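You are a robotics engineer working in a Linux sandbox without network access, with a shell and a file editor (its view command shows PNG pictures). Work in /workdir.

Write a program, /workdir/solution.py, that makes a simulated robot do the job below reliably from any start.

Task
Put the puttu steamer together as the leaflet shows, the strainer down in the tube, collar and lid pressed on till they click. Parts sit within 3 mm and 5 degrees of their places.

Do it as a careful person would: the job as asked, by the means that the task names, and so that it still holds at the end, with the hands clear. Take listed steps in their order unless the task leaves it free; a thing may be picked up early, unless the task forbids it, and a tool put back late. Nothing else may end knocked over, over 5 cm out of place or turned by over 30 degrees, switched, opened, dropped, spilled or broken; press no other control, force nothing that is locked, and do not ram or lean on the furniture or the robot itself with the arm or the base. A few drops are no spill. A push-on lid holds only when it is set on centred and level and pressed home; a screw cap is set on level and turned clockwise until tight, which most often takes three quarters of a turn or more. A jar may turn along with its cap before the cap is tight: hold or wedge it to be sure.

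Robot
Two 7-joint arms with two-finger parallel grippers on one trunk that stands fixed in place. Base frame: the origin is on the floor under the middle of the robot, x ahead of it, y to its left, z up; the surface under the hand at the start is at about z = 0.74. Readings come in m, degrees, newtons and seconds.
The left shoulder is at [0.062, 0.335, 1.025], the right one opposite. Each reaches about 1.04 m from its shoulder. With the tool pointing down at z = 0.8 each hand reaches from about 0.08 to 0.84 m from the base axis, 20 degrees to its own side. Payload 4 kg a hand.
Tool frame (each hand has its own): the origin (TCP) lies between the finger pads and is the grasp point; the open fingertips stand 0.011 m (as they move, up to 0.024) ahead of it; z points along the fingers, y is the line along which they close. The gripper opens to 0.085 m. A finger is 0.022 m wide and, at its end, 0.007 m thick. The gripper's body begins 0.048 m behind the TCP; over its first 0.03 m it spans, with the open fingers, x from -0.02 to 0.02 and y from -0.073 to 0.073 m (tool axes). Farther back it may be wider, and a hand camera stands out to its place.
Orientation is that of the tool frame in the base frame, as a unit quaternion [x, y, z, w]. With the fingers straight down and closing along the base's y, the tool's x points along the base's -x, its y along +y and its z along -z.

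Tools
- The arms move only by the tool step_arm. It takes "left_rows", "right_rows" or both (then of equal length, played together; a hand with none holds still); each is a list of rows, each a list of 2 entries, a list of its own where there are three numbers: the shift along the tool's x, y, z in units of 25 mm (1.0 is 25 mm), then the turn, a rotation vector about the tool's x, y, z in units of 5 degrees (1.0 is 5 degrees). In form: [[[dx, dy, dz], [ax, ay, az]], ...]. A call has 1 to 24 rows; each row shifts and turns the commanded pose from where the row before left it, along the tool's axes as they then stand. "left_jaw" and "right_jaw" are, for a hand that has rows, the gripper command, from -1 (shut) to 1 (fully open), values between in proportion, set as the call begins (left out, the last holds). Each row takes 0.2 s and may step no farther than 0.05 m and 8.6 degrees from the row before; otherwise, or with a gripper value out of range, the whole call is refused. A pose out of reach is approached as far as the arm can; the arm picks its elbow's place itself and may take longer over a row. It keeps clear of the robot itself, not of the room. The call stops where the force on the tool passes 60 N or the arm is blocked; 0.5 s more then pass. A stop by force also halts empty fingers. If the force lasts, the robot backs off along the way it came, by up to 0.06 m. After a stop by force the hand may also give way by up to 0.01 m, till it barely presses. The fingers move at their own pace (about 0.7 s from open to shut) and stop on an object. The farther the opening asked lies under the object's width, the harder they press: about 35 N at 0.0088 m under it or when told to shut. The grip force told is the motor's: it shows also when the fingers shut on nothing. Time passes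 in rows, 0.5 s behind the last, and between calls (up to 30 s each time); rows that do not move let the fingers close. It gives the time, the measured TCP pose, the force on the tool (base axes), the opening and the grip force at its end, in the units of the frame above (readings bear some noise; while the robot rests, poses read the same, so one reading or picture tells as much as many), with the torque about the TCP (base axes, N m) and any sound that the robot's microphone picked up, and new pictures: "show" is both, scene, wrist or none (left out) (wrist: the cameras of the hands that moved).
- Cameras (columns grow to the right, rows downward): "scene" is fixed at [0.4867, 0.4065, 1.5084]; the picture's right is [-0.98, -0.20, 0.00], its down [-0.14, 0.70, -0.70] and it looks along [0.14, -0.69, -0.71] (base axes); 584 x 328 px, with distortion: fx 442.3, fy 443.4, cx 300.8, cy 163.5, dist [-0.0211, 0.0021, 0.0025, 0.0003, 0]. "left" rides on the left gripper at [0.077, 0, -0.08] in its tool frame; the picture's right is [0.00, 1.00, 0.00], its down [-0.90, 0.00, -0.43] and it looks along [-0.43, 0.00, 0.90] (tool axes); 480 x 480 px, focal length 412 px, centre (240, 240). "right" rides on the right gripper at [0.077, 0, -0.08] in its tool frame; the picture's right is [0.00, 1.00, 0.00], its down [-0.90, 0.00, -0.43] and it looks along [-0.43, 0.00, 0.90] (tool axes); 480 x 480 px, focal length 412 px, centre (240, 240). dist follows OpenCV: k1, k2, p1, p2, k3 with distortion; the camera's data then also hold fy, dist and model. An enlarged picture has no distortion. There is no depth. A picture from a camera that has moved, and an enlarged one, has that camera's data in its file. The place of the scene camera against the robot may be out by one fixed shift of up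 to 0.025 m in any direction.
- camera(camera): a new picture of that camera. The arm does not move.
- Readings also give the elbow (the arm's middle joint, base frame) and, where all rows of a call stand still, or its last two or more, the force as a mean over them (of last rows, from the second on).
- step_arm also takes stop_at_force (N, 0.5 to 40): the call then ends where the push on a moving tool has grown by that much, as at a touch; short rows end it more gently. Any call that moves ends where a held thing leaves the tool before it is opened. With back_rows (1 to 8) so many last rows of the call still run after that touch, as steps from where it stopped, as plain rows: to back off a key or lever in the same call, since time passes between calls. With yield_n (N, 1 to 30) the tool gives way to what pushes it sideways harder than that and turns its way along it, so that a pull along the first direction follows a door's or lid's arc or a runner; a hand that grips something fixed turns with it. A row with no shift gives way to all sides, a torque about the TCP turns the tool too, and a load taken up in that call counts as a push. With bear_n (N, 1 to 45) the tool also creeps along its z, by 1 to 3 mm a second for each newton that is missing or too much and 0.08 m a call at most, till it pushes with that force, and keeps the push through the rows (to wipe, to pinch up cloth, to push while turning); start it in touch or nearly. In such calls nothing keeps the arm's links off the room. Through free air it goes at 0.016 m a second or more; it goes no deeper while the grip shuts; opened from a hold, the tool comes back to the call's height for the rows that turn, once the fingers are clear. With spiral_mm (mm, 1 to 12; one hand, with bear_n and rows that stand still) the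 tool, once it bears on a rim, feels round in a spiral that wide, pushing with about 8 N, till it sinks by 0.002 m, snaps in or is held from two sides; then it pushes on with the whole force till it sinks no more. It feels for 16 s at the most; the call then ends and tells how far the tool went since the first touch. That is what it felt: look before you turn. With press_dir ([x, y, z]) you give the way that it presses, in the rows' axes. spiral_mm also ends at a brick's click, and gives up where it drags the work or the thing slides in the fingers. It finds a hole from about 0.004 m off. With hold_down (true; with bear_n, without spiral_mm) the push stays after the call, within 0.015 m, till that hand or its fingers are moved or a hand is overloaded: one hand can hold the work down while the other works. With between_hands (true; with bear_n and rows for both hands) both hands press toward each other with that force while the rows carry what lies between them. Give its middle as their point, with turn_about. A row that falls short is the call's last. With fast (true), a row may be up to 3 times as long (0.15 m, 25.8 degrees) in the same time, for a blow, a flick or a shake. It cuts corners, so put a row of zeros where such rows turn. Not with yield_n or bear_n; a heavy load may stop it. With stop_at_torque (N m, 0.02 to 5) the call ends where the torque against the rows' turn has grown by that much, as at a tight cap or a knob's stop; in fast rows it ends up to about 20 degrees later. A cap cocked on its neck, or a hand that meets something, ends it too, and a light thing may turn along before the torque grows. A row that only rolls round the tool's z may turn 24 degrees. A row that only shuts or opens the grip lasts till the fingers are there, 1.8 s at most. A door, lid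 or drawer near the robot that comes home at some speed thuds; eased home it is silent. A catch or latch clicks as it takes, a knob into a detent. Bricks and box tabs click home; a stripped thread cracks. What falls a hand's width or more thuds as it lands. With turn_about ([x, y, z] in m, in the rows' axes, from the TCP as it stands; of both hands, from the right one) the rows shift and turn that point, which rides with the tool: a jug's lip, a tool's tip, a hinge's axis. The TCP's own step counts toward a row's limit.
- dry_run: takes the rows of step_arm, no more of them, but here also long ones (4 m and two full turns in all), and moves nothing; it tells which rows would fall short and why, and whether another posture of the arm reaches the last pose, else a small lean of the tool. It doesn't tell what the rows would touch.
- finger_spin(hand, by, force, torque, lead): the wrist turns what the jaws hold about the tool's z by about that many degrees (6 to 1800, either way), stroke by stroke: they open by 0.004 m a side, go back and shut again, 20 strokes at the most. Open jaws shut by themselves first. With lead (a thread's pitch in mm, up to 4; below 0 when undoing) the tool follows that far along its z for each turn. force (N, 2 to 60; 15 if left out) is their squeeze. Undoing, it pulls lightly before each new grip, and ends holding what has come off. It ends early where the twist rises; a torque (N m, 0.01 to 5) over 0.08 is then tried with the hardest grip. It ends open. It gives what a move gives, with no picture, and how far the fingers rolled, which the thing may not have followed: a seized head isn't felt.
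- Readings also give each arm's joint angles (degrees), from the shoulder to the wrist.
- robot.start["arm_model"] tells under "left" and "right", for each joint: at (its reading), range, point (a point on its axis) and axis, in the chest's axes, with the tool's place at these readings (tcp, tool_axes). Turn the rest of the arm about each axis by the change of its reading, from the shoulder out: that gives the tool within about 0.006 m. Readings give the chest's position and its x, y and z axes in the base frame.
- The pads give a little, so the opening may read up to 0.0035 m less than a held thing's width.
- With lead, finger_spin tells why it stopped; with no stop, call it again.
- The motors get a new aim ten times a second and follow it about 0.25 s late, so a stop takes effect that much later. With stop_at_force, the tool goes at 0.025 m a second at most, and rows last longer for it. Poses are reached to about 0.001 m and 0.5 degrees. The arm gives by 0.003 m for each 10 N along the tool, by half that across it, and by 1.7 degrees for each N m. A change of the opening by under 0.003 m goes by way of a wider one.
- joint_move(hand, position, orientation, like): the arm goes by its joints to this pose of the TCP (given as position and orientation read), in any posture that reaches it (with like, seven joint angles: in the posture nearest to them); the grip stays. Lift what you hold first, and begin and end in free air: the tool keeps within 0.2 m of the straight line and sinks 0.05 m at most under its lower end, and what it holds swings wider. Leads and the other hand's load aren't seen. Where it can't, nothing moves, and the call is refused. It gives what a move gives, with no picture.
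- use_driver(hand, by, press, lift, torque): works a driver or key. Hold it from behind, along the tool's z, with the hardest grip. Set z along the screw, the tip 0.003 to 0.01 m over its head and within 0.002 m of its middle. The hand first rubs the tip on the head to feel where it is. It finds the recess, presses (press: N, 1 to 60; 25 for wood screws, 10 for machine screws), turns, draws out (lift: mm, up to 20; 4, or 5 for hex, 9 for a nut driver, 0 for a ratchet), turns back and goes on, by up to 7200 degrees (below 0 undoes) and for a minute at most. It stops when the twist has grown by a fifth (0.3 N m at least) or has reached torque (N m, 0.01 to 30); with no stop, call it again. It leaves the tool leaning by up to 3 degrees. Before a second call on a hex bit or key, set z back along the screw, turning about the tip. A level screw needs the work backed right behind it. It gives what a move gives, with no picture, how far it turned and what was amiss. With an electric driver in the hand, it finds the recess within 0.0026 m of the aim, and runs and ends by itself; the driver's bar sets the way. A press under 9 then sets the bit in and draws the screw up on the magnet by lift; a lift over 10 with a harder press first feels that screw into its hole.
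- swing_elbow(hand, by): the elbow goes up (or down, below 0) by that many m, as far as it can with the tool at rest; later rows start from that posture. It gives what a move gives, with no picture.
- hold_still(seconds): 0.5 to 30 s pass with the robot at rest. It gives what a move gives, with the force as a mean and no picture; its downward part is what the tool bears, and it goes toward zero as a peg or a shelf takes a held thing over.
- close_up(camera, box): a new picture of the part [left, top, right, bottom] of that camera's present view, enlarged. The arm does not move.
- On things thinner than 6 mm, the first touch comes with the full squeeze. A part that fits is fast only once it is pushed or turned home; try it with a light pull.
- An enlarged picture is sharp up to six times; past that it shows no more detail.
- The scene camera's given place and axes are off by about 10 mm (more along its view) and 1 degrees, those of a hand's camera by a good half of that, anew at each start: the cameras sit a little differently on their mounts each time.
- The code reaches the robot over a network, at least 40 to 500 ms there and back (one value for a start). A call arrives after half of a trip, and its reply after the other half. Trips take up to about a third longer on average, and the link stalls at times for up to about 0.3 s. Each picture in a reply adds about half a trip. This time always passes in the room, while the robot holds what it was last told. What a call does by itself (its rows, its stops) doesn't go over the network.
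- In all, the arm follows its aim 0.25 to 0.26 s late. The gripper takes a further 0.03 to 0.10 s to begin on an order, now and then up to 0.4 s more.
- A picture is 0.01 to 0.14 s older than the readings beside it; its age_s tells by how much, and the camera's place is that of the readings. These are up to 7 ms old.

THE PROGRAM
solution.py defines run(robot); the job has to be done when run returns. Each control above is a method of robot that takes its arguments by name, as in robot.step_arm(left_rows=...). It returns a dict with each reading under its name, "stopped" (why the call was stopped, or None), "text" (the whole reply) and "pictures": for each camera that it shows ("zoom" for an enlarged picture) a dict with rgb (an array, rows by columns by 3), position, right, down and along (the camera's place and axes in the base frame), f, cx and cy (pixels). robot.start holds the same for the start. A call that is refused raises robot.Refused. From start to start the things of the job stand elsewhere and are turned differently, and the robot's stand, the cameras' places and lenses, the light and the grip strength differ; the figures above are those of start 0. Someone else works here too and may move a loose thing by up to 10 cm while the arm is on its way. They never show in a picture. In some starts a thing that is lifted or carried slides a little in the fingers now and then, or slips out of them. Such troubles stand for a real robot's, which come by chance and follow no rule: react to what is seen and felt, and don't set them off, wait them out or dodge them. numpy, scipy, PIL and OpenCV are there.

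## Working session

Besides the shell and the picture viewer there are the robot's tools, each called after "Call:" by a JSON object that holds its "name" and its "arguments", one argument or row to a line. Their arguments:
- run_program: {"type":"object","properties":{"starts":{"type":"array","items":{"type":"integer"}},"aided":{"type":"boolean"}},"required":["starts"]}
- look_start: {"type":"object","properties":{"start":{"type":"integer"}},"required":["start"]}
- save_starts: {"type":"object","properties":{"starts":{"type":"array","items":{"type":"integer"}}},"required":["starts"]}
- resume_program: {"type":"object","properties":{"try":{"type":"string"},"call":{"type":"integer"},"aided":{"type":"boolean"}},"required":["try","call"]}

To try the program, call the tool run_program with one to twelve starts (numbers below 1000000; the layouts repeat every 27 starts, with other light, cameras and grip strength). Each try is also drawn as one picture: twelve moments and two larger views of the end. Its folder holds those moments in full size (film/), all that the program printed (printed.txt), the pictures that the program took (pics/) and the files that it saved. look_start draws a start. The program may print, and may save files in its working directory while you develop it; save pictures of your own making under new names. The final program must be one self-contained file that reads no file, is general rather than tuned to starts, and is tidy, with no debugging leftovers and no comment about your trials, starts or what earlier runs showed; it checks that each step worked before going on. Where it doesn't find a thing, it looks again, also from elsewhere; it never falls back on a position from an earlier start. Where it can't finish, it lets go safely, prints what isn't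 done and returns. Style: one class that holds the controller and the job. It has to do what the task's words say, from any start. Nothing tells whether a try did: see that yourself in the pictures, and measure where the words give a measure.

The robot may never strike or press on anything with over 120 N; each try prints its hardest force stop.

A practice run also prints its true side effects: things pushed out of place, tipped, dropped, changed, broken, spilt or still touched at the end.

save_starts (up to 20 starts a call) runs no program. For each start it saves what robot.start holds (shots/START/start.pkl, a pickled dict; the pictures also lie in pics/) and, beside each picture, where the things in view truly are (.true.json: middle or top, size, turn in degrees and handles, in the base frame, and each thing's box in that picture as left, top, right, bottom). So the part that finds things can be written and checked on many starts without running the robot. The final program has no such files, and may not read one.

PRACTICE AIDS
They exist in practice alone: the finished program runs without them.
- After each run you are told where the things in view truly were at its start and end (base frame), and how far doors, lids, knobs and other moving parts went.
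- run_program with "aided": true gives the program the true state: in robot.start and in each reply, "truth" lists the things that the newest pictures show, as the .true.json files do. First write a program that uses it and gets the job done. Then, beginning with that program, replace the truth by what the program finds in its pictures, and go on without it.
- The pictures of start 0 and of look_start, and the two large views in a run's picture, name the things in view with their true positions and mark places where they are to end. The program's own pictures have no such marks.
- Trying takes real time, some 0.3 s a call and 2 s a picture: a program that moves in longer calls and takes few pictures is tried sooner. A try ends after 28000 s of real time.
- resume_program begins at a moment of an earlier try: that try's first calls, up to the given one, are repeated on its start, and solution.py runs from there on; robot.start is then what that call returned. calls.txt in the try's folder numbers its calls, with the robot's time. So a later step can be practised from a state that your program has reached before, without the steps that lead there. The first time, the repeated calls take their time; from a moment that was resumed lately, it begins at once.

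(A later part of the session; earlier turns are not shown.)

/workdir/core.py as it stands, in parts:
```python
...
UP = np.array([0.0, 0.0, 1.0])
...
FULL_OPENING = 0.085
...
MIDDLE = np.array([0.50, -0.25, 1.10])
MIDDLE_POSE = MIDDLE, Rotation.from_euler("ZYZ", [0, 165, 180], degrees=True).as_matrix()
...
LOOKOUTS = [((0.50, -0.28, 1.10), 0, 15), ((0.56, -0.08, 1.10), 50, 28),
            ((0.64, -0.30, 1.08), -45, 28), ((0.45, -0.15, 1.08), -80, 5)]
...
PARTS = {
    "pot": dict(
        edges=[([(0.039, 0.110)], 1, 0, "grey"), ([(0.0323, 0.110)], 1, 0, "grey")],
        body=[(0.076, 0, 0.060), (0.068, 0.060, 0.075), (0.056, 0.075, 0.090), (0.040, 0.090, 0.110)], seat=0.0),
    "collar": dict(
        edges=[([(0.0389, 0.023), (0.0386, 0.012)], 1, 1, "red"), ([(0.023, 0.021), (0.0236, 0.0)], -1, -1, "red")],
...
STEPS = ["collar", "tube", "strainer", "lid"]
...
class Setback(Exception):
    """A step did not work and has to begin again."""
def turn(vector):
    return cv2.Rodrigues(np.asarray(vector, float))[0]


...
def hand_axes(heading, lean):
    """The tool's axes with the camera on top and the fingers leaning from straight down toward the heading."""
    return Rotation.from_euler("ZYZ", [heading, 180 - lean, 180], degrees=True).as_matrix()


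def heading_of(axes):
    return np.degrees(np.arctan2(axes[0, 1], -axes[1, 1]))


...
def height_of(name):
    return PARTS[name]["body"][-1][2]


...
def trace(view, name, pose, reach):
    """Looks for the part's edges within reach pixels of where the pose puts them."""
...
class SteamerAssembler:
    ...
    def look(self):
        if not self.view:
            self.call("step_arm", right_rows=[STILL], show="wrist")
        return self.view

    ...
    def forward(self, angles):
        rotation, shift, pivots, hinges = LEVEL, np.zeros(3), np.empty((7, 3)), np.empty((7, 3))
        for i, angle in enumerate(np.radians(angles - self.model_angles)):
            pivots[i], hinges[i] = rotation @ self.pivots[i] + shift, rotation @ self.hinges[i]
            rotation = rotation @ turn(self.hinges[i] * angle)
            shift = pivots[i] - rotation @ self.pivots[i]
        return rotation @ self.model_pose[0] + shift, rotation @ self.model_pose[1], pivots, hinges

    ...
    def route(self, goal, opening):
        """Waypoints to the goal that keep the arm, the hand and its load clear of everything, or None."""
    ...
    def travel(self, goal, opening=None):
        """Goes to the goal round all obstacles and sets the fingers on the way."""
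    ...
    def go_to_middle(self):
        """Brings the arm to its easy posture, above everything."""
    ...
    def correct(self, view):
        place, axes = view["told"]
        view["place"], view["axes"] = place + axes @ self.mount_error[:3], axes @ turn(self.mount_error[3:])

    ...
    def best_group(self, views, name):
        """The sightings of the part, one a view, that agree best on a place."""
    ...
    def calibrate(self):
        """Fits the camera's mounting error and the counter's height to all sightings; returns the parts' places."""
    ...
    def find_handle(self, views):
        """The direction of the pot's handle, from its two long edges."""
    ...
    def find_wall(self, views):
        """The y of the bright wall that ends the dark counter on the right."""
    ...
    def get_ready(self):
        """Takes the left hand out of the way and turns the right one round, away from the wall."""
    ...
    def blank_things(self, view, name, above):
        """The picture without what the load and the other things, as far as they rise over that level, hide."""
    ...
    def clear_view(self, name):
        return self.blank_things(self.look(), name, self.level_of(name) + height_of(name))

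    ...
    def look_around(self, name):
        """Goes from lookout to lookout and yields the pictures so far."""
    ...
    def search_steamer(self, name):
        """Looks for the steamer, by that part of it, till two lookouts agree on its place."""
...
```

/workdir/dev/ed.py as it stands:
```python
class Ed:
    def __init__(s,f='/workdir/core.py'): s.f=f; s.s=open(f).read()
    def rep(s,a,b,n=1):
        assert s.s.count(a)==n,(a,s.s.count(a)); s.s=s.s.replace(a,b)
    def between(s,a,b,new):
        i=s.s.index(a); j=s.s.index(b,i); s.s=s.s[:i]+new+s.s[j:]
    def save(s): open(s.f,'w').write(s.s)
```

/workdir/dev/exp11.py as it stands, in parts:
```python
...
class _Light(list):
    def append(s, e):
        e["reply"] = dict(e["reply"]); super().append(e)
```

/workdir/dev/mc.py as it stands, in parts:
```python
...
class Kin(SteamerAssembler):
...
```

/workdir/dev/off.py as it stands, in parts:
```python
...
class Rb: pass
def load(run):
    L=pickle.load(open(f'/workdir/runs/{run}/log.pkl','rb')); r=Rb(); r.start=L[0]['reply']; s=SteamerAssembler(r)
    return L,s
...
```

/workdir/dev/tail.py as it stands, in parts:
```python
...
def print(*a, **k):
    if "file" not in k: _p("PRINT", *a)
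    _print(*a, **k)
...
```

```bash
cd /workdir/dev && cat > t58.py <<'EOF'
from off import *
import glob
def predict(s,r0,rows):
    ang=np.array(r0['right_joint angles'],float); p,a,_,_=s.forward(ang); ys=[]
    for d,w in rows:
        p=p+a@np.array(d)*0.025; a=a@turn(np.radians(np.array(w)*5))
        for _ in range(10):
            q,b,piv,hin=s.forward(ang); e=np.r_[p-q,0.3*cv2.Rodrigues(a@b.T)[0].ravel()]
            if e@e<1e-7: break
            J=np.r_[np.cross(hin,q-piv).T,0.3*hin.T]; ang=ang+np.degrees(J.T@np.linalg.solve(J@J.T+1e-4*np.eye(6),e))
        ys.append(piv[3].copy())
    return ang,ys[-1]
out=[]
for d in sorted(sum([glob.glob(f'/workdir/runs/{r}_start*') for r in sys.argv[1:]],[])):
    run=d.split('/')[-1]
    try: L,s=load(run)
    except Exception: continue
    lay=int(run.split('start')[1])%27
    E=[]
    for i in range(7,len(L)):
        l=L[i]; r0,r=L[i-1]['reply'],l['reply']
        if l['tag']!='step' or 'right_rows' not in l['args'] or 'stop_at_force' in l['args'] or 'bear_n' in l['args']: continue
        ang,el=predict(s,r0,l['args']['right_rows']); base=s.forward(np.array(r['right_joint angles'],float))[2][3]
        E.append((i,r['right_elbow'][1],el[1]-base[1],r['right_joint angles'][1],abs(ang-r['right_joint angles']).max(),bool(r['stopped'])))
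    E=np.array(E); k=E[:,1].argmin(); j=abs(E[:,2]).argmax()
    print(run,len(E),f'lowest elbow {E[k,1]:.3f} at {E[k,0]:.0f} (pred err {E[k,2]*1000:.0f}) min j2 {E[:,3].min():.0f} | worst pred {E[j,2]*1000:.0f} at {E[j,0]:.0f} (y {E[j,1]:.3f}) n>20mm {(abs(E[:,2])>.02).sum()}',flush=True)
EOF
OMP_NUM_THREADS=1 timeout 500 python3 t58.py 044 042 041; ls /workdir/runs | sed 's/_start.*//' | uniq -c | tr '\n' ' '; df -h /workdir | tail -1
```

```text
041_start1 293 lowest elbow -0.346 at 230 (pred err -2) min j2 -3 | worst pred 24 at 57 (y -0.229) n>20mm 1
041_start2 301 lowest elbow -0.399 at 238 (pred err 0) min j2 -32 | worst pred -19 at 232 (y -0.219) n>20mm 0
041_start22 165 lowest elbow -0.341 at 14 (pred err 5) min j2 -2 | worst pred 29 at 81 (y -0.159) n>20mm 1
041_start4 192 lowest elbow -0.340 at 14 (pred err 5) min j2 -2 | worst pred -6 at 174 (y -0.227) n>20mm 0
041_start5 608 lowest elbow -0.439 at 185 (pred err -2) min j2 -7 | worst pred -99 at 173 (y -0.067) n>20mm 3
041_start7 206 lowest elbow -0.341 at 74 (pred err -0) min j2 -1 | worst pred 9 at 44 (y -0.323) n>20mm 0
042_start10 231 lowest elbow -0.337 at 194 (pred err -2) min j2 -1 | worst pred 43 at 23 (y -0.327) n>20mm 10
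042_start11 399 lowest elbow -0.345 at 374 (pred err -3) min j2 -2 | worst pred 45 at 421 (y -0.324) n>20mm 20
042_start12 201 lowest elbow -0.350 at 163 (pred err 3) min j2 -9 | worst pred -171 at 155 (y -0.147) n>20mm 13
042_start13 286 lowest elbow -0.341 at 153 (pred err -0) min j2 -2 | worst pred -147 at 210 (y -0.258) n>20mm 13
042_start15 239 lowest elbow -0.341 at 52 (pred err 7) min j2 -2 | worst pred 43 at 166 (y -0.328) n>20mm 13
042_start16 173 lowest elbow -0.338 at 72 (pred err 3) min j2 -1 | worst pred -40 at 114 (y -0.019) n>20mm 7
042_start2 146 lowest elbow -0.341 at 125 (pred err 0) min j2 -2 | worst pred 43 at 23 (y -0.331) n>20mm 8
042_start9 101 lowest elbow -0.336 at 14 (pred err 1) min j2 -1 | worst pred 43 at 23 (y -0.327) n>20mm 6
044_start144 8 lowest elbow -0.423 at 14 (pred err -47) min j2 -14 | worst pred -47 at 14 (y -0.423) n>20mm 1
044_start145 9 lowest elbow -0.423 at 15 (pred err -57) min j2 -14 | worst pred -57 at 15 (y -0.423) n>20mm 1
044_start146 9 lowest elbow -0.423 at 15 (pred err -58) min j2 -14 | worst pred -58 at 15 (y -0.423) n>20mm 2
044_start147 9 lowest elbow -0.425 at 15 (pred err -55) min j2 -14 | worst pred -55 at 15 (y -0.425) n>20mm 1
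044_start148 9 lowest elbow -0.422 at 15 (pred err -50) min j2 -14 | worst pred -50 at 15 (y -0.422) n>20mm 2
044_start149 9 lowest elbow -0.424 at 15 (pred err -44) min j2 -14 | worst pred -44 at 15 (y -0.424) n>20mm 2
044_start150 9 lowest elbow -0.438 at 15 (pred err -41) min j2 -16 | worst pred -41 at 15 (y -0.438) n>20mm 2
044_start151 63 lowest elbow -0.296 at 7 (pred err -0) min j2 8 | worst pred 6 at 57 (y -0.182) n>20mm 0
044_start152 9 lowest elbow -0.424 at 15 (pred err -44) min j2 -14 | worst pred -44 at 15 (y -0.424) n>20mm 2
044_start153 9 lowest elbow -0.423 at 15 (pred err -55) min j2 -14 | worst pred -55 at 15 (y -0.423) n>20mm 1
044_start154 19 lowest elbow -0.480 at 15 (pred err 2) min j2 -45 | worst pred 56 at 20 (y -0.340) n>20mm 1
044_start155 71 lowest elbow -0.404 at 14 (pred err -16) min j2 -11 | worst pred 35 at 27 (y -0.300) n>20mm 1
      1 004       1 005       3 006       1 007       6 008       1 009       1 010       1 011       1 012       1 013       8 014      12 015       6 016       5 017       1 018       4 019       6 020       4 021      12 022       3 023       8 024       6 025      12 026      10 027      12 028       1 029       1 030      12 031       4 032      12 033       1 034       1 035       1 036       1 037       1 038       1 039       1 040       6 041       8 042      10 043      12 044 /dev/vda        252G  6.5G   75G   8% /
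```

```bash
cd /workdir/dev && cat > e63.py <<'EOF'
from ed import Ed
e=Ed()
e.between('LOOKOUTS = [((0.50','\n# edges:','''LOOKOUTS = [((0.50, -0.28, 1.10), 0, 15), ((0.56, -0.08, 1.10), 50, 28), ((0.64, -0.30, 1.08), -45, 28),
            ((0.45, -0.15, 1.08), -80, 5), ((0.42, -0.33, 1.10), -20, 8), ((0.44, -0.02, 1.10), 20, 15),
            ((0.66, 0.08, 1.06), 30, 35), ((0.68, -0.14, 1.10), 0, 32), ((0.55, -0.36, 1.10), -30, 25),
            ((0.71, -0.33, 1.06), 15, 38), ((0.70, -0.04, 1.06), -30, 42)]
LEAST_VIEWS = 4
''')
e.rep('''        for out, height in zip(np.linspace(0.08, 0.172, 10), np.linspace(0.071, 0.092, 10)):
            x, y, z = self.places["pot"] + self.handle * out + height * UP
            things.append((x, y, 0.012, z - 0.013, z + 0.008))
        return np.array(things + self.clutter)
''','''        if self.handle is not None:
            spine = [self.places["pot"] + self.handle * out + height * UP
                     for out, height in np.linspace((0.08, 0.071), (0.172, 0.092), 10)]
            things += [(x, y, 0.012, z - 0.013, z + 0.008) for x, y, z in spine]
        return np.reshape(things + self.clutter, (-1, 5))
''')
e.between('    def survey(self):','    def blank_things(','''    def look_around(self):
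        """Goes to each lookout that the arm can safely reach, and yields the picture from there."""
        hanging = np.linalg.norm(self.in_hand[0]) if self.held else 0
        tops = [foot[2] + height_of(name) for name, foot in self.places.items() if name != self.held]
        lowest = max(tops, default=self.counter) + hanging + 0.06
        for (x, y, z), heading, lean in LOOKOUTS:
            goal = (np.array([x, y, max(z, lowest)]), hand_axes(heading, lean))
            if self.route(goal, FULL_OPENING):
                self.travel(goal, None if self.held else FULL_OPENING)
                yield self.look()

    def take_stock(self, views):
        """Places the parts and calibrates the camera by these views; returns whether each part was seen twice."""
        for _ in range(2):
            groups = {name: self.best_group(views, name) for name in PARTS}
            self.sighted = {name: group for name, group in groups.items() if group}
            self.places = self.calibrate() if self.sighted else {}
            for view in views:
                self.correct(view)
        return min(map(len, groups.values())) > 1

    def survey(self):
        """Finds the parts, the handle and the wall."""
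        views = []
        for view in self.look_around():
            views.append(view)
            if len(views) >= LEAST_VIEWS and self.take_stock(views):
                break
        if "pot" not in self.places:
            raise Setback("the pot was not found")
        self.handle, self.wall = self.find_handle(views), self.find_wall(views)

''')
e.between('    def look_around(self, name):','    def search_steamer(','')
e.rep('''        for views in self.look_around(name):
            group = self.best_group(views, name)
''','''        views = []
        for _ in self.look_around():
            views.append(self.clear_view(name))
            group = self.best_group(views, name)
''')
e.rep('''        views = max(self.look_around(name), key=len, default=[])
        views = [self.blank_things(view, name, self.counter) for view in views]
''','''        views = [self.blank_things(view, name, self.counter) for view in self.look_around()]
''')
e.rep('''    def put_in_place(self, name):''','''    def find_parts(self):
        for attempt in range(3):
            try:
                if attempt == 0:
                    self.get_ready()
                else:
                    self.go_to_middle()
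                return self.survey()
            except Setback as setback:
                print(setback)
        raise Setback("giving up the search for the parts")

    def put_in_place(self, name):''')
e.rep('''            self.get_ready()
            self.survey()
            for name in STEPS:''','''            self.find_parts()
            for name in STEPS:''')
e.rep('''        if self.handle is not None:
            self.travel((MIDDLE + 0.08 * UP, MIDDLE_POSE[1]))''','''        self.travel((MIDDLE + 0.08 * UP, MIDDLE_POSE[1]))''')
e.save()
EOF
python3 e63.py && python3 -m py_compile ../core.py && grep -n "MORE_LOOKOUTS\|look_around" ../core.py *.py | grep -v "^core_v\|^e[0-9]" | head -20; cat mc.py | head -70
```

```text
../core.py:879:    def look_around(self):
../core.py:903:        for view in self.look_around():
../core.py:957:        for _ in self.look_around():
../core.py:1005:        views = [self.blank_things(view, name, self.counter) for view in self.look_around()]
core_014.py:21:MORE_LOOKOUTS = [((0.42, -0.33, 1.10), -20, 8), ((0.44, -0.02, 1.10), 20, 15),
core_014.py:583:        for lookouts in (LOOKOUTS, MORE_LOOKOUTS):
core_014.py:631:        for (x, y, z), heading, lean in LOOKOUTS + MORE_LOOKOUTS:
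core_017.py:23:MORE_LOOKOUTS = [((0.42, -0.33, 1.10), -20, 8), ((0.44, -0.02, 1.10), 20, 15),
core_017.py:598:        for lookouts in (LOOKOUTS, MORE_LOOKOUTS):
core_017.py:652:        for (x, y, z), heading, lean in LOOKOUTS + MORE_LOOKOUTS:
core_019a.py:25:MORE_LOOKOUTS = [((0.42, -0.33, 1.10), -20, 8), ((0.44, -0.02, 1.10), 20, 15),
core_019a.py:774:        for lookouts in (LOOKOUTS, MORE_LOOKOUTS):
core_019a.py:827:    def look_around(self, name):
core_019a.py:832:        for (x, y, z), heading, lean in LOOKOUTS + MORE_LOOKOUTS:
core_019a.py:841:        for views in self.look_around(name):
core_019a.py:884:        views = [self.blank_things(view, name, self.counter) for view in max(self.look_around(name), key=len, default=[])]
core_023.py:26:MORE_LOOKOUTS = [((0.42, -0.33, 1.10), -20, 8), ((0.44, -0.02, 1.10), 20, 15),
core_023.py:792:        for lookouts in (LOOKOUTS, MORE_LOOKOUTS):
core_023.py:845:    def look_around(self, name):
core_023.py:850:        for (x, y, z), heading, lean in LOOKOUTS + MORE_LOOKOUTS:
from off import *
import time,json,pickle,sys,collections
class Kin(SteamerAssembler):
    def hand(s): return s.pose
    def follow(s,poses):
        q=np.array(s.now['right_joint angles'],float)
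        for position,axes in poses:
            for _ in range(15):
                p,a,pv,h=s.forward(q); e=np.r_[position-p,.3*cv2.Rodrigues(axes@a.T)[0].ravel()]
                if e@e<1e-6: break
                J=np.r_[np.cross(h,p-pv).T,.3*h.T]; q=q+np.degrees(J.T@np.linalg.solve(J@J.T+1e-4*np.eye(6),e))
        s.now['right_joint angles']=q; s.pose=poses[-1]
    def move(s,*goals,**k):
        s.follow(straight_path(s.pose,goals,.04))
        if 'right_jaw' in k: s.now['right_width']=(k['right_jaw']+1)/2*.085
    def take_easy_posture(s):
        s.now['right_joint angles']=np.array(EASY_POSTURE,float); s.follow([MIDDLE_POSE]); s.resets+=1
    def call(s,*a,**k): pass
def layout(i):
    r=Rb(); r.start=dict(pickle.load(open(f'/workdir/shots/{i}/start.pkl','rb'))); s=Kin(r); th={}
    for c in ['scene','left','right']:
        for t in json.load(open(f'/workdir/shots/{i}/pics/000_{c}.true.json'))['things']: th[t['name']]=t
    for k,n in {"steamer pot": "pot", "steamer tube": "tube", "strainer": "strainer", "rubber collar": "collar", "steamer lid": "lid"}.items():
        t=[t for m,t in th.items() if m.endswith(k)]
        if not t: continue
        t=t[0]; c=np.array(t['centre']); c[2]=.74
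        if n=='pot': c-=turn(np.radians(t['yaw'])*UP)@(.018,.0385,0); s.handle=turn(np.radians(t['yaw']+55)*UP)[:,0]
        s.places[n]=c
    st=[t for m,t in th.items() if m.endswith('ball stem')]
    s.wall=(st[0]['centre'][1] if st else .068)-.568+.012
    s.resets=0; s.take_easy_posture(); s.resets=0
    return s
def trial(seed):
    g=np.random.default_rng(seed); i=seed%27; s=layout(i)
    if len(s.places)<5: return None
    n=STEPS[g.integers(4)]; moved=n if g.random()<.8 else 'pot'
    for k in STEPS[:STEPS.index(n)]: s.done.append(k); s.places[k]=s.seat_of(k)
    home=s.places[moved].copy()
    for _ in range(200):
        a=g.uniform(0,6.283); p=home+g.uniform(.05,.1)*np.array([np.cos(a),np.sin(a),0]); s.put_at(moved,p)
        if moved=='pot':
            stack=['pot']+s.done; things=s.obstacles(); free=[k for k in s.places if k not in stack]
            gap=min(distances(part_balls(k,(s.places[k],LEVEL))[:,:3],s.obstacles(without=k)).min() for k in free)
        else: gap=distances(part_balls(n,(s.places[n],LEVEL))[:,:3],s.obstacles(without=n)).min()
        if gap>.02 and p[1]-max(PARTS[moved]['body'])[0]>s.wall+.02 and p[1]<s.wall+.53: break
    else: return None
    t0=time.process_time(); stage='start'
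    try:
        if s.done: s.hover(s.done[-1],s.places[s.done[-1]])
        else: s.move((np.array(LOOKOUTS[-1][0]),hand_axes(*LOOKOUTS[-1][1:])))
        s.resets=0
        stage='plan'; pl=s.plan(n)
        if pl is None: raise Setback('no direct grasp')
        axes,back,h=pl; d=f'h{heading_of(axes):.0f} l{lean_of(axes):.0f} s{np.degrees(np.arccos(back[2])):.0f}'
        stage='to '+d; s.travel(grasp_pose(n,s.places[n]+.085*back,axes),PARTS[n]['opening'])
        s.move(grasp_pose(n,s.places[n],axes)); s.held=n; s.now['right_width']=PARTS[n]['width']; s.hold_at((s.places[n],LEVEL)); s.shift(.05*back)
        stage='carry '+d; ax=s.hand_pose_for(0,h)[1]; s.travel(s.hand_pose_for(s.stand_off(n,ax),h))
        s.move(s.hand_pose_for(s.mouth_of(n)),s.hand_pose_for(s.seat_of(n))); s.held=None; s.places[n]=s.seat_of(n); s.shift(.06*UP)
        stage='hover'; s.hover(n,s.seat_of(n))
        if n=='lid': stage='press'; s.press_on('lid',3); stage='withdraw'; s.withdraw()
        res='ok'
    except Setback as e: res=f'FAIL {stage}: {str(e)[:20]}'
    return dict(seed=seed,n=n,moved=moved,res=res,t=time.process_time()-t0,gap=gap,p=p,pot=s.places['pot'],resets=s.resets,wall=s.wall)
if __name__=='__main__':
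    seeds=range(*map(int,sys.argv[1:4])) if sys.argv[1]!='l' else map(int,sys.argv[2:]); C=collections.Counter(); T=[]
    for seed in seeds:
        r=trial(seed)
        if not r: continue
        C[r['res'].split()[0]]+=1; T.append(r['t']); C['resets']+=r['resets']>0
        if r['res']!='ok' or sys.argv[1]=='l': print(seed,r['n'],r['moved'],r['res'],r['p'][:2],'pot',r['pot'][:2],f"gap {r['gap']:.3f} wall {r['wall']:.2f} {r['t']:.0f}s",flush=True)
```

```bash
cd /workdir/dev && cat > t59.py <<'EOF'
# elbow and wrist during get_ready, over all logs: where the joint move starts from, and its way in joint space
from off import *
import glob
rows=[]
for d in sorted(glob.glob('/workdir/runs/0[2-4]*_start*')):
    run=d.split('/')[-1]
    try: L,s=load(run)
    except Exception: continue
    k=[i for i,l in enumerate(L[:9]) if l['tag']=='join']
    if not k or L[0]['reply']['t']>1: continue
    k=k[0]; a,b=(np.array(L[i]['reply']['right_joint angles'],float) for i in (k-1,k))
    ys=[s.forward(a+(b-a)*t)[2][3][1] for t in np.linspace(0,1,21)]
    rows.append((run,int(run.split('start')[1])%27,min(l['reply']['right_elbow'][1] for l in L[:k]),min(ys),np.round(a).astype(int).tolist(),round(L[k]['reply']['t']-L[k-1]['reply']['t'],1),s.pivots[1,1]))
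print(len(rows))
for r in sorted(rows,key=lambda r:r[2])[:6]: print('pre',r)
for r in sorted(rows,key=lambda r:r[3])[:10]: print('jm',r)
print(np.percentile([r[6] for r in rows],[0,50,100])*1000)
EOF
OMP_NUM_THREADS=1 timeout 550 python3 t59.py; grep -l "leant" ../runs/*/dev.txt | tr '\n' ' '
```

```text
58
pre ('041_start4', 4, -0.4288, np.float64(-0.34465743114367553), [-8, 9, -24, 89, 8, 68, -18], 3.8, np.float64(-0.3337))
pre ('029_start76', 22, -0.4108, np.float64(-0.3404904976577883), [-4, 9, -20, 89, 7, 68, -17], 4.0, np.float64(-0.3342772))
pre ('044_start151', 16, -0.3394, np.float64(-0.3354985830534376), [0, 9, -15, 89, 6, 68, -16], 3.3, np.float64(-0.33527612))
pre ('028_start70', 16, -0.3246, np.float64(-0.31768911808867534), [18, 8, 6, 90, 3, 68, -12], 2.3, np.float64(-0.3352))
pre ('026_start57', 3, -0.3114, np.float64(-0.31015620739244976), [25, 8, 16, 90, 0, 68, -10], 2.1, np.float64(-0.33517556))
pre ('032_start8', 8, -0.3107, np.float64(-0.31176258313904565), [24, 8, 14, 90, 1, 68, -11], 2.0, np.float64(-0.33497528000000004))
jm ('041_start4', 4, -0.4288, np.float64(-0.34465743114367553), [-8, 9, -24, 89, 8, 68, -18], 3.8, np.float64(-0.3337))
jm ('029_start76', 22, -0.4108, np.float64(-0.3404904976577883), [-4, 9, -20, 89, 7, 68, -17], 4.0, np.float64(-0.3342772))
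jm ('022_start33', 6, -0.2562, np.float64(-0.3382974792835852), [-134, -11, -134, 89, -8, 68, 0], 8.9, np.float64(-0.3308))
jm ('044_start154', 19, -0.2538, np.float64(-0.3379981195982957), [-133, -11, -133, 89, -8, 68, 0], 8.7, np.float64(-0.32937816000000003))
jm ('028_start75', 21, -0.2465, np.float64(-0.3377060266339614), [-130, -12, -129, 89, -10, 69, 1], 8.7, np.float64(-0.3289))
jm ('044_start144', 9, -0.2471, np.float64(-0.3374470517624281), [-129, -12, -128, 89, -10, 69, 2], 8.7, np.float64(-0.329))
jm ('020_start17', 17, -0.245, np.float64(-0.33739915106056445), [-130, -12, -129, 89, -10, 69, 2], 8.6, np.float64(-0.3291))
jm ('028_start72', 18, -0.2483, np.float64(-0.3373696761373564), [-130, -12, -129, 89, -10, 69, 2], 8.8, np.float64(-0.3292))
jm ('022_start36', 9, -0.2517, np.float64(-0.33736789913663834), [-131, -12, -131, 89, -9, 69, 1], 8.7, np.float64(-0.32947816))
jm ('026_start60', 6, -0.2498, np.float64(-0.3373156323123155), [-130, -12, -128, 89, -10, 69, 2], 8.8, np.float64(-0.32947812000000004))
[-335.4  -334.17 -328.6 ]
../runs/017_start41/dev.txt ../runs/034_start130/dev.txt ../runs/041_start5/dev.txt ../runs/044_start144/dev.txt ../runs/044_start145/dev.txt ../runs/044_start146/dev.txt ../runs/044_start147/dev.txt ../runs/044_start148/dev.txt ../runs/044_start149/dev.txt ../runs/044_start150/dev.txt ../runs/044_start152/dev.txt ../runs/044_start153/dev.txt ../runs/044_start154/dev.txt 
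```

```bash
cd /workdir/dev && cat > t60.py <<'EOF'
from off import *
import glob
for run in ('041_start4','029_start76','044_start151','044_start144','044_start145'):
    L,s=load(run); print(run)
    for i,l in enumerate(L[:7]):
        r=l['reply']; print('  ',i,l['tag'],np.array(r['right_position']),round(heading_of(Rotation.from_quat(r['right_orientation']).as_matrix())),np.round(r['right_joint angles']),'elbow',np.array(r['right_elbow'])*1000)
S={}
for d in glob.glob('/workdir/runs/0[2-4]*_start*'):
    run=d.split('/')[-1]
    try: L,s=load(run)
    except Exception: continue
    if L[0]['reply']['t']<1: S[int(run.split('start')[1])]=L[0]['reply']
for d in glob.glob('/workdir/shots/*'): S[int(d.split('/')[-1])]=pickle.load(open(d+'/start.pkl','rb'))
keep=('arm_model','chest position','chest axes','right_position','right_orientation','right_joint angles','right_elbow','left_position','left_orientation','right_width')
pickle.dump({k:{a:r[a] for a in keep} for k,r in S.items()},open('starts.pkl','wb'))
for k in sorted(S,key=lambda k:(k%27,k)):
    r=S[k]; print(k%27,k,np.round(np.array(r['right_position'])*1000),round(heading_of(Rotation.from_quat(r['right_orientation']).as_matrix())),np.round(r['right_joint angles']),round(r['right_elbow'][1],3))
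EOF
OMP_NUM_THREADS=1 timeout 550 python3 t60.py | cut -c1-130; grep -B3 -A1 leant ../runs/041_start5/dev.txt | cut -c1-220 | head
```

```text
041_start4
   0 start [ 0.44 -0.32  1.08] 180 [-45.  19. -64.  88.  17.  84. 161.] elbow [ 147.5 -428.8 1425.9]
   1 step [ 0.44 -0.32  1.08] 180 [-45.  19. -64.  88.  17.  84. 161.] elbow [ 147.5 -428.8 1425.9]
   2 step [ 0.46 -0.25  1.08] 125 [-22.  19. -48.  84.  14.  84. 100.] elbow [ 179.6 -386.9 1423.3]
   3 step [ 0.47 -0.25  1.08] 65 [-16.  15. -35.  85.   8.  80.  47.] elbow [ 161.5 -365.1 1429.8]
   4 step [ 0.5  -0.25  1.1 ] 7 [ -9.  10. -25.  89.   7.  69. -10.] elbow [ 126.7 -345.2 1439.1]
   5 step [ 0.5  -0.25  1.1 ] 0 [ -8.   9. -24.  89.   8.  68. -18.] elbow [ 126.2 -344.3 1440.7]
   6 join [ 0.5  -0.25  1.1 ] 0 [44.  8. 38. 91. -3. 68. -7.] elbow [ 111.7 -291.  1440.8]
029_start76
   0 start [ 0.46 -0.3   1.08] 180 [-34.  19. -54.  86.  16.  83. 160.] elbow [ 164.8 -410.8 1422.1]
   1 step [ 0.46 -0.3   1.08] 180 [-34.  19. -54.  86.  16.  83. 160.] elbow [ 164.8 -410.8 1422.1]
   2 step [ 0.5  -0.25  1.1 ] 7 [ -6.   9. -21.  89.   6.  69.  -9.] elbow [ 122.  -340.4 1442.4]
   3 step [ 0.5  -0.25  1.1 ] 0 [ -4.   9. -20.  89.   7.  68. -17.] elbow [ 125.9 -342.  1440.8]
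   4 join [ 0.5  -0.25  1.1 ] 0 [46.  9. 40. 91. -4. 68. -6.] elbow [ 112.3 -285.5 1439.6]
   5 step [ 0.5  -0.28  1.1 ] 0 [43.  7. 41. 92. -5. 67. -1.] elbow [ 108.2 -295.6 1439.8]
   6 step [ 0.56 -0.08  1.1 ] 50 [ 38.  17.  27.  84. -28.  60.  46.] elbow [ 164.5 -257.4 1424.2]
044_start151
   0 start [ 0.37 -0.45  1.13] -180 [  -4.    2.   19.   89.   -1.   89. -158.] elbow [  80.9 -337.2 1447.3]
   1 step [ 0.37 -0.45  1.13] -180 [  -4.    2.   19.   88.   -1.   89. -158.] elbow [  80.9 -337.2 1447.3]
   2 step [ 0.46 -0.25  1.08] -140 [  13.   14.    2.   84.   -0.   82. -151.] elbow [ 155.  -312.9 1433.4]
   3 step [ 0.46 -0.25  1.08] -80 [  7.  14.  -6.  85.   1.  82. -92.] elbow [ 159.1 -323.2 1431.9]
   4 step [ 0.49 -0.25  1.09] -22 [  4.  10. -13.  88.   8.  72. -40.] elbow [ 131.  -332.3 1437. ]
   5 step [ 0.5  -0.25  1.1 ] 0 [ -0.   9. -15.  89.   6.  68. -16.] elbow [ 120.7 -339.4 1439.9]
   6 join [ 0.5  -0.25  1.1 ] 0 [46.  8. 40. 91. -4. 68. -6.] elbow [ 113.2 -288.  1436.8]
044_start144
   0 start [ 0.32 -0.33  1.03] 180 [-101.  -30.  -65.  113.  -27.   82. -136.] elbow [  89.2 -118.6 1388. ]
   1 step [ 0.32 -0.33  1.03] 180 [-101.  -30.  -65.  113.  -27.   82. -136.] elbow [  93.1 -121.4 1388.4]
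   2 step [ 0.46 -0.25  1.08] -133 [-123.  -30. -100.   83.  -29.   91. -112.] elbow [ 166.8 -143.1 1388.9]
   3 step [ 0.46 -0.25  1.08] -73 [-127.  -22. -116.   84.  -19.   85.  -62.] elbow [ 146.6 -190.9 1412.1]
   4 step [ 0.49 -0.25  1.1 ] -14 [-128.  -14. -127.   87.  -10.   72.  -13.] elbow [ 116.  -234.4 1433.5]
   5 step [ 0.5  -0.25  1.1 ] 0 [-129.  -12. -128.   89.  -10.   69.    2.] elbow [ 105.5 -247.1 1435.2]
   6 join [ 0.5  -0.25  1.1 ] 0 [45.  8. 39. 91. -4. 68. -6.] elbow [ 111.5 -286.5 1441. ]
044_start145
   0 start [ 0.45 -0.38  1.07] -180 [  48.   23.   80.   91.  -22.   85. -147.] elbow [ 181.1 -213.9 1410.2]
   1 step [ 0.45 -0.38  1.07] -180 [  48.   23.   80.   91.  -22.   85. -147.] elbow [ 180.7 -212.8 1411.6]
   2 step [ 0.46 -0.25  1.08] -125 [  56.   20.   64.   86.  -18.   85. -117.] elbow [ 149.  -213.2 1419.6]
   3 step [ 0.47 -0.25  1.08] -65 [ 50.  16.  51.  86. -10.  81. -65.] elbow [ 143.5 -244.4 1427.7]
   4 step [ 0.5  -0.25  1.1 ] -7 [ 46.   9.  40.  90.  -3.  69. -14.] elbow [ 111.7 -283.5 1437.5]
   5 step [ 0.5  -0.25  1.1 ] 0 [45.  8. 38. 91. -3. 67. -7.] elbow [ 110.  -290.8 1440.4]
   6 join [ 0.5  -0.25  1.1 ] 0 [45.  8. 38. 91. -3. 67. -7.] elbow [ 106.9 -289.4 1439. ]
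0 0 [ 498. -346. 1043.] -180 [  42.   29.   70.   87.  -27.   83. -151.] -0.201
1 1 [ 306. -343. 1037.] 180 [-100.  -30.  -60.  114.  -26.   83. -133.] -0.12
2 2 [ 320. -330. 1045.] -180 [-103.  -32.  -62.  111.  -28.   86. -133.] -0.107
2 56 [ 507. -464. 1039.] -180 [  18.   29.   58.   81.  -24.   83. -141.] -0.272
3 3 [ 461. -425. 1110.] 180 [  33.   22.   70.   81.  -20.   92. -145.] -0.247
3 30 [ 489. -490. 1068.] 180 [  12.   25.   51.   79.  -19.   85. -142.] -0.301
3 57 [ 429. -512. 1131.] 180 [  12.   17.   55.   77.  -14.   93. -139.] -0.311
4 4 [ 439. -321. 1082.] 180 [-45.  19. -64.  88.  17.  84. 161.] -0.429
4 58 [ 524. -381. 1032.] -180 [  29.   30.   58.   82.  -25.   82. -151.] -0.232
5 5 [ 440. -410. 1072.] -180 [  40.   19.   72.   91.  -18.   83. -147.] -0.248
6 6 [ 275. -368. 1063.] 180 [ -84.  -22.  -47.  113.  -16.   83. -139.] -0.169
6 33 [ 263. -377. 1032.] 180 [ -83.  -21.  -46.  119.  -16.   77. -138.] -0.177
6 60 [ 283. -362. 1053.] 180 [ -96.  -28.  -53.  114.  -22.   85. -130.] -0.131
7 7 [ 462. -424. 1023.] 180 [  25.   20.   53.   94.  -17.   75. -149.] -0.275
8 8 [ 422. -463. 1070.] 180 [  20.   13.   51.   92.  -10.   80. -148.] -0.3
8 35 [ 422. -423. 1089.] -180 [  41.   15.   72.   91.  -14.   84. -148.] -0.262
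9 9 [ 432. -330. 1107.] 180 [  59.   16.   79.   88.  -16.   88. -160.] -0.229
9 36 [ 308. -342. 1121.] 180 [ -94.  -26.  -54.  100.  -21.   96. -139.] -0.143
9 144 [ 321. -329. 1030.] 180 [-101.  -30.  -65.  113.  -27.   82. -136.] -0.119
10 10 [ 475. -409. 1051.] 180 [  34.   25.   68.   88.  -23.   82. -145.] -0.236
10 37 [ 302. -346. 1027.] 180 [-100.  -29.  -61.  116.  -26.   81. -132.] -0.122
10 145 [ 446. -379. 1074.] -180 [  48.   23.   80.   91.  -22.   85. -147.] -0.214
11 11 [ 486. -397. 1048.] 180 [  30.   23.   57.   87.  -19.   80. -151.] -0.256
11 146 [ 334. -316. 1083.] 180 [-102.  -32.  -62.  103.  -28.   93. -138.] -0.106
12 12 [ 497. -341. 1080.] -180 [  40.   25.   65.   81.  -23.   88. -156.] -0.22
12 39 [ 456. -400. 1054.] -180 [  38.   21.   69.   92.  -20.   81. -148.] -0.241
12 66 [ 464. -422. 1071.] 180 [  28.   19.   57.   87.  -16.   83. -150.] -0.269
12 147 [ 520. -351. 1025.] 180 [  31.   27.   54.   84.  -22.   79. -157.] -0.234
13 13 [ 448. -421. 1124.] 180 [  32.   17.   63.   81.  -15.   92. -150.] -0.271
13 40 [ 329. -321. 1045.] 180 [-105.  -35.  -63.  110.  -30.   88. -132.] -0.091
13 67 [ 444. -314. 1106.] 180 [  56.   17.   73.   86.  -16.   88. -163.] -0.231
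13 148 [ 436. -425. 1125.] 180 [  32.   14.   62.   82.  -13.   91. -151.] -0.28
14 14 [ 468. -417. 1112.] 180 [  35.   24.   74.   80.  -23.   93. -144.] -0.237
14 149 [ 455. -355. 1109.] 180 [  44.   17.   67.   84.  -16.   89. -158.] -0.243
15 15 [ 494. -386. 1087.] 180 [  33.   25.   64.   80.  -22.   89. -151.] -0.238
15 69 [ 431. -331. 1127.] 180 [  61.   22.   91.   85.  -22.   95. -152.] -0.189
15 150 [ 500. -395. 1096.] -180 [  30.   25.   63.   77.  -23.   91. -150.] -0.242
16 16 [ 482. -401. 1097.] 180 [  34.   24.   68.   80.  -22.   90. -148.] -0.24
16 43 [ 467. -419. 1041.] -180 [  38.   30.   80.   91.  -30.   84. -136.] -0.206
16 70 [ 394. -456. 1130.] 180 [  16.    6.   43.   86.   -4.   90. -154.] -0.323
16 151 [ 374. -449. 1130.] -180 [  -4.    2.   19.   89.   -1.   89. -158.] -0.337
17 17 [ 317. -334. 1036.] 180 [-101.  -30.  -63.  112.  -26.   83. -136.] -0.122
17 152 [ 328. -322. 1064.] 180 [-102.  -31.  -62.  107.  -27.   89. -136.] -0.11
18 18 [ 412. -408. 1119.] 180 [  38.    9.   60.   88.   -8.   88. -158.] -0.292
18 72 [ 322. -329. 1088.] 180 [ -99.  -28.  -60.  104.  -24.   91. -139.] -0.125
18 153 [ 440. -425. 1131.] 180 [  30.   14.   59.   80.  -12.   92. -152.] -0.283
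19 19 [ 435. -452. 1124.] 180 [  27.   15.   62.   82.  -14.   91. -147.] -0.285
19 154 [ 294. -354. 1022.] 180 [ -94.  -24.  -59.  117.  -21.   77. -137.] -0.151
20 20 [ 501. -374. 1102.] -180 [  33.   25.   63.   76.  -22.   92. -153.] -0.24
20 74 [ 422. -398. 1130.] -180 [  51.   19.   87.   85.  -19.   94. -145.] -0.226
20 155 [ 406. -414. 1041.] 180 [  50.   24.   90.  101.  -24.   80. -136.] -0.203
21 21 [ 442. -404. 1064.] -180 [  40.   18.   70.   92.  -17.   82. -149.] -0.248
21 75 [ 328. -322. 1025.] 180 [-102.  -30.  -67.  113.  -28.   81. -137.] -0.116
22 22 [ 405. -363. 1114.] 180 [  64.   21.   98.   91.  -21.   92. -146.] -0.193
22 76 [ 456. -296. 1078.] 180 [-34.  19. -54.  86.  16.  83. 160.] -0.411
22 130 [ 439. -320. 1126.] 180 [  54.   15.   70.   84.  -14.   91. -165.] -0.245
23 23 [ 329. -322. 1094.] 180 [-101.  -30.  -60.  102.  -26.   94. -138.] -0.119
23 50 [ 317. -334. 1089.] 180 [ -98.  -29.  -58.  104.  -24.   92. -137.] -0.126
24 24 [ 464. -422. 1080.] 180 [  27.   19.   56.   85.  -15.   84. -150.] -0.273
25 25 [ 510. -368. 1055.] -180 [  35.   29.   66.   82.  -26.   86. -150.] -0.218
26 26 [ 464. -421. 1072.] 180 [  28.   19.   58.   86.  -16.   83. -150.] -0.268
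[184] t=406.4  rows=7 jaw=0.06 p=[ 446.9 -300.   960.6] F=[-0.3  0.4 -0.8] w=44.9 
     travel q=[ -44.   20.  -63.  112. -153.  -51.  148.] elbow y -0.4335 
     locate strainer off 4.7 foot [ 449.4 -302.6  739.6] tilt 0.0 | err [ 0.4  0.4 -0.4] tt 0 
[185] t=407.8  rows=4 p=[ 446.6 -301.3  907.6] F=[-0.1 -0.1  0.4] w=44.9  the right upper arm leant on something, up to 55 N hardest press of base, trunk or arm so far: 54 N
     locate strainer off 0.1 foot [ 449.4 -302.6  739.6] tilt 0.0 | err [ 0.4  0.4 -0.4] tt 0 
[186] t=409.8  rows=3 p=[ 450.4 -304.4  905.1] F=[-0.3  0.2  0. ] w=44.9 STOP stopped in row 3 (right hand): the arm was blocked (upper arm on something outside); the commanded pose is now the measured one the right uppe
[187] t=411.6 swing_elbow by=0.15 p=[ 450.4 -304.6  905.2] F=[ 0.9  0.3 -0.1] w=44.9  right hand out of reach, approached as far as the arm can: row 1 hardest press of base, trunk or arm so far: 74 N
```

Call:
{"name": "save_starts", "arguments": {
  "starts": [1000,1001,1002,1003,1004,1005,1006,1007,1008,1009,1010,1011,1012,1013,1014,1015,1016,1017,1018,1019]
}}

```text
shots/1000: start.pkl, pics/000_scene.true.json, pics/000_right.true.json, pics/000_left.true.json
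shots/1001: start.pkl, pics/000_scene.true.json, pics/000_right.true.json, pics/000_left.true.json
shots/1002: start.pkl, pics/000_scene.true.json, pics/000_right.true.json, pics/000_left.true.json
shots/1003: start.pkl, pics/000_scene.true.json, pics/000_right.true.json, pics/000_left.true.json
shots/1004: start.pkl, pics/000_scene.true.json, pics/000_right.true.json, pics/000_left.true.json
shots/1005: start.pkl, pics/000_scene.true.json, pics/000_right.true.json, pics/000_left.true.json
shots/1006: start.pkl, pics/000_scene.true.json, pics/000_right.true.json, pics/000_left.true.json
shots/1007: start.pkl, pics/000_scene.true.json, pics/000_right.true.json, pics/000_left.true.json
shots/1008: start.pkl, pics/000_scene.true.json, pics/000_right.true.json, pics/000_left.true.json
shots/1009: start.pkl, pics/000_scene.true.json, pics/000_right.true.json, pics/000_left.true.json
shots/1010: start.pkl, pics/000_scene.true.json, pics/000_right.true.json, pics/000_left.true.json
shots/1011: start.pkl, pics/000_scene.true.json, pics/000_right.true.json, pics/000_left.true.json
shots/1012: start.pkl, pics/000_scene.true.json, pics/000_right.true.json, pics/000_left.true.json
shots/1013: start.pkl, pics/000_scene.true.json, pics/000_right.true.json, pics/000_left.true.json
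shots/1014: start.pkl, pics/000_scene.true.json, pics/000_right.true.json, pics/000_left.true.json
shots/1015: start.pkl, pics/000_scene.true.json, pics/000_right.true.json, pics/000_left.true.json
shots/1016: start.pkl, pics/000_scene.true.json, pics/000_right.true.json, pics/000_left.true.json
shots/1017: start.pkl, pics/000_scene.true.json, pics/000_right.true.json, pics/000_left.true.json
shots/1018: start.pkl, pics/000_scene.true.json, pics/000_right.true.json, pics/000_left.true.json
shots/1019: start.pkl, pics/000_scene.true.json, pics/000_right.true.json, pics/000_left.true.json
```

Call:
{"name": "save_starts", "arguments": {
  "starts": [1020,1021,1022,1023,1024,1025,1026,1027,1028,1029,1030,1031,1032,1033,1034,1035,1036,1037,1038,1039]
}}

```text
shots/1020: start.pkl, pics/000_scene.true.json, pics/000_right.true.json, pics/000_left.true.json
shots/1021: start.pkl, pics/000_scene.true.json, pics/000_right.true.json, pics/000_left.true.json
shots/1022: start.pkl, pics/000_scene.true.json, pics/000_right.true.json, pics/000_left.true.json
shots/1023: start.pkl, pics/000_scene.true.json, pics/000_right.true.json, pics/000_left.true.json
shots/1024: start.pkl, pics/000_scene.true.json, pics/000_right.true.json, pics/000_left.true.json
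shots/1025: start.pkl, pics/000_scene.true.json, pics/000_right.true.json, pics/000_left.true.json
shots/1026: start.pkl, pics/000_scene.true.json, pics/000_right.true.json, pics/000_left.true.json
shots/1027: start.pkl, pics/000_scene.true.json, pics/000_right.true.json, pics/000_left.true.json
shots/1028: start.pkl, pics/000_scene.true.json, pics/000_right.true.json, pics/000_left.true.json
shots/1029: start.pkl, pics/000_scene.true.json, pics/000_right.true.json, pics/000_left.true.json
shots/1030: start.pkl, pics/000_scene.true.json, pics/000_right.true.json, pics/000_left.true.json
shots/1031: start.pkl, pics/000_scene.true.json, pics/000_right.true.json, pics/000_left.true.json
shots/1032: start.pkl, pics/000_scene.true.json, pics/000_right.true.json, pics/000_left.true.json
shots/1033: start.pkl, pics/000_scene.true.json, pics/000_right.true.json, pics/000_left.true.json
shots/1034: start.pkl, pics/000_scene.true.json, pics/000_right.true.json, pics/000_left.true.json
shots/1035: start.pkl, pics/000_scene.true.json, pics/000_right.true.json, pics/000_left.true.json
shots/1036: start.pkl, pics/000_scene.true.json, pics/000_right.true.json, pics/000_left.true.json
shots/1037: start.pkl, pics/000_scene.true.json, pics/000_right.true.json, pics/000_left.true.json
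shots/1038: start.pkl, pics/000_scene.true.json, pics/000_right.true.json, pics/000_left.true.json
shots/1039: start.pkl, pics/000_scene.true.json, pics/000_right.true.json, pics/000_left.true.json
```

Call:
{"name": "save_starts", "arguments": {
  "starts": [1040,1041,1042,1043,1044,1045,1046,1047,1048,1049,1050,1051,1052,1053,1054,1055,1056,1057,1058,1059]
}}

```text
shots/1040: start.pkl, pics/000_scene.true.json, pics/000_right.true.json, pics/000_left.true.json
shots/1041: start.pkl, pics/000_scene.true.json, pics/000_right.true.json, pics/000_left.true.json
shots/1042: start.pkl, pics/000_scene.true.json, pics/000_right.true.json, pics/000_left.true.json
shots/1043: start.pkl, pics/000_scene.true.json, pics/000_right.true.json, pics/000_left.true.json
shots/1044: start.pkl, pics/000_scene.true.json, pics/000_right.true.json, pics/000_left.true.json
shots/1045: start.pkl, pics/000_scene.true.json, pics/000_right.true.json, pics/000_left.true.json
shots/1046: start.pkl, pics/000_scene.true.json, pics/000_right.true.json, pics/000_left.true.json
shots/1047: start.pkl, pics/000_scene.true.json, pics/000_right.true.json, pics/000_left.true.json
shots/1048: start.pkl, pics/000_scene.true.json, pics/000_right.true.json, pics/000_left.true.json
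shots/1049: start.pkl, pics/000_scene.true.json, pics/000_right.true.json, pics/000_left.true.json
shots/1050: start.pkl, pics/000_scene.true.json, pics/000_right.true.json, pics/000_left.true.json
shots/1051: start.pkl, pics/000_scene.true.json, pics/000_right.true.json, pics/000_left.true.json
shots/1052: start.pkl, pics/000_scene.true.json, pics/000_right.true.json, pics/000_left.true.json
shots/1053: start.pkl, pics/000_scene.true.json, pics/000_right.true.json, pics/000_left.true.json
shots/1054: start.pkl, pics/000_scene.true.json, pics/000_right.true.json, pics/000_left.true.json
shots/1055: start.pkl, pics/000_scene.true.json, pics/000_right.true.json, pics/000_left.true.json
shots/1056: start.pkl, pics/000_scene.true.json, pics/000_right.true.json, pics/000_left.true.json
shots/1057: start.pkl, pics/000_scene.true.json, pics/000_right.true.json, pics/000_left.true.json
shots/1058: start.pkl, pics/000_scene.true.json, pics/000_right.true.json, pics/000_left.true.json
shots/1059: start.pkl, pics/000_scene.true.json, pics/000_right.true.json, pics/000_left.true.json
```

```bash
cd /workdir/dev && cat > t61.py <<'EOF'
# kinematic simulation of get_ready and the lookout tour from every known start pose
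from mc import *
import glob
S=pickle.load(open('starts.pkl','rb'))
for d in glob.glob('/workdir/shots/*'): S[int(d.split('/')[-1])]=pickle.load(open(d+'/start.pkl','rb'))
class K(Kin):
    def follow(s,poses):
        for p in poses:
            Kin.follow(s,[p]); q=s.now['right_joint angles']; f=s.forward(q)
            s.trace.append((f[2][3][1],f[2][5][1],((q[:,None]-s.limits)*(1,-1)).min(),np.linalg.norm(f[0]-p[0])))
    def look(s): return 1
    def take_easy_posture(s):
        a=np.array(s.now['right_joint angles']); n=len(s.trace); Kin.take_easy_posture(s); del s.trace[n:]; b=s.now['right_joint angles']
        s.jm=min(s.forward(a+(b-a)*t)[2][3][1] for t in np.linspace(0,1,15))
R=[]
for k,st in sorted(S.items()):
    r=Rb(); r.start=dict(st); s=K(r); s.resets=0; s.trace=[]
    s.pose=np.array(st['right_position']),Rotation.from_quat(st['right_orientation']).as_matrix()
    s.get_ready(); T=np.array(s.trace); s.trace=[]
    n=sum(1 for _ in s.look_around()) if k%5==0 else -1; U=np.array(s.trace) if n>0 else np.zeros((1,4))
    R.append((k,st['right_elbow'][1],T[:,0].min(),T[:,0].min()-T[0,0],T[:,1].min(),T[:,2].min(),T[:,3].max(),s.jm,n,U[:,0].min(),U[:,2].min()))
R=np.array(R); np.set_printoptions(precision=3)
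print(len(R),'cols: start, elbow0, min elbow, change, min wrist, min spare, miss, jm elbow, lookouts, tour elbow, tour spare')
for c,sg in ((2,1),(3,1),(5,1),(6,-1),(7,1)): print(c); print(R[np.argsort(sg*R[:,c])[:4]])
print(R[R[:,8]>0][:,8:].min(0),R[R[:,8]>0][:,8:].max(0))
EOF
OMP_NUM_THREADS=1 timeout 550 python3 t61.py
```

```text
121 cols: start, elbow0, min elbow, change, min wrist, min spare, miss, jm elbow, lookouts, tour elbow, tour spare
2
[[   4.      -0.429   -0.429    0.      -0.32    14.       0.001   -0.347   -1.       0.       0.   ]
 [1038.      -0.43    -0.428    0.      -0.317   14.6      0.      -0.346   -1.       0.       0.   ]
 [1024.      -0.42    -0.42     0.      -0.272   14.533    0.      -0.339   -1.       0.       0.   ]
 [1040.      -0.412   -0.412    0.      -0.297   15.4      0.      -0.342   11.      -0.337   25.124]]
3
[[1035.      -0.082   -0.24    -0.16    -0.317   20.126    0.001   -0.337   11.      -0.337   25.122]
 [  40.      -0.091   -0.244   -0.152   -0.321   21.461    0.      -0.337   11.      -0.336   25.098]
 [   2.      -0.107   -0.248   -0.142   -0.331   22.736    0.      -0.337   -1.       0.       0.   ]
 [ 146.      -0.106   -0.248   -0.14    -0.316   22.977    0.      -0.337   -1.       0.       0.   ]]
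5
[[1037.      -0.33    -0.329    0.      -0.375    4.738    0.      -0.323   -1.       0.       0.   ]
 [1050.      -0.333   -0.341   -0.005   -0.387    5.6      0.      -0.341   11.      -0.337   25.149]
 [1027.      -0.339   -0.341   -0.005   -0.393    6.59     0.      -0.341   -1.       0.       0.   ]
 [1047.      -0.384   -0.384    0.      -0.305    8.389    0.      -0.335   -1.       0.       0.   ]]
6
[[   0.      -0.201   -0.292   -0.092   -0.345   24.       0.001   -0.292   11.      -0.337   25.115]
 [ 149.      -0.243   -0.297   -0.052   -0.355   16.6      0.001   -0.297   -1.       0.       0.   ]
 [1019.      -0.213   -0.293   -0.079   -0.35    22.6      0.001   -0.293   -1.       0.       0.   ]
 [ 147.      -0.234   -0.303   -0.069   -0.351   18.4      0.001   -0.303   -1.       0.       0.   ]]
7
[[   4.      -0.429   -0.429    0.      -0.32    14.       0.001   -0.347   -1.       0.       0.   ]
 [1038.      -0.43    -0.428    0.      -0.317   14.6      0.      -0.346   -1.       0.       0.   ]
 [1040.      -0.412   -0.412    0.      -0.297   15.4      0.      -0.342   11.      -0.337   25.124]
 [  76.      -0.411   -0.411    0.      -0.296   15.4      0.      -0.342   -1.       0.       0.   ]]
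[11.    -0.337 25.073] [11.    -0.336 25.149]
```

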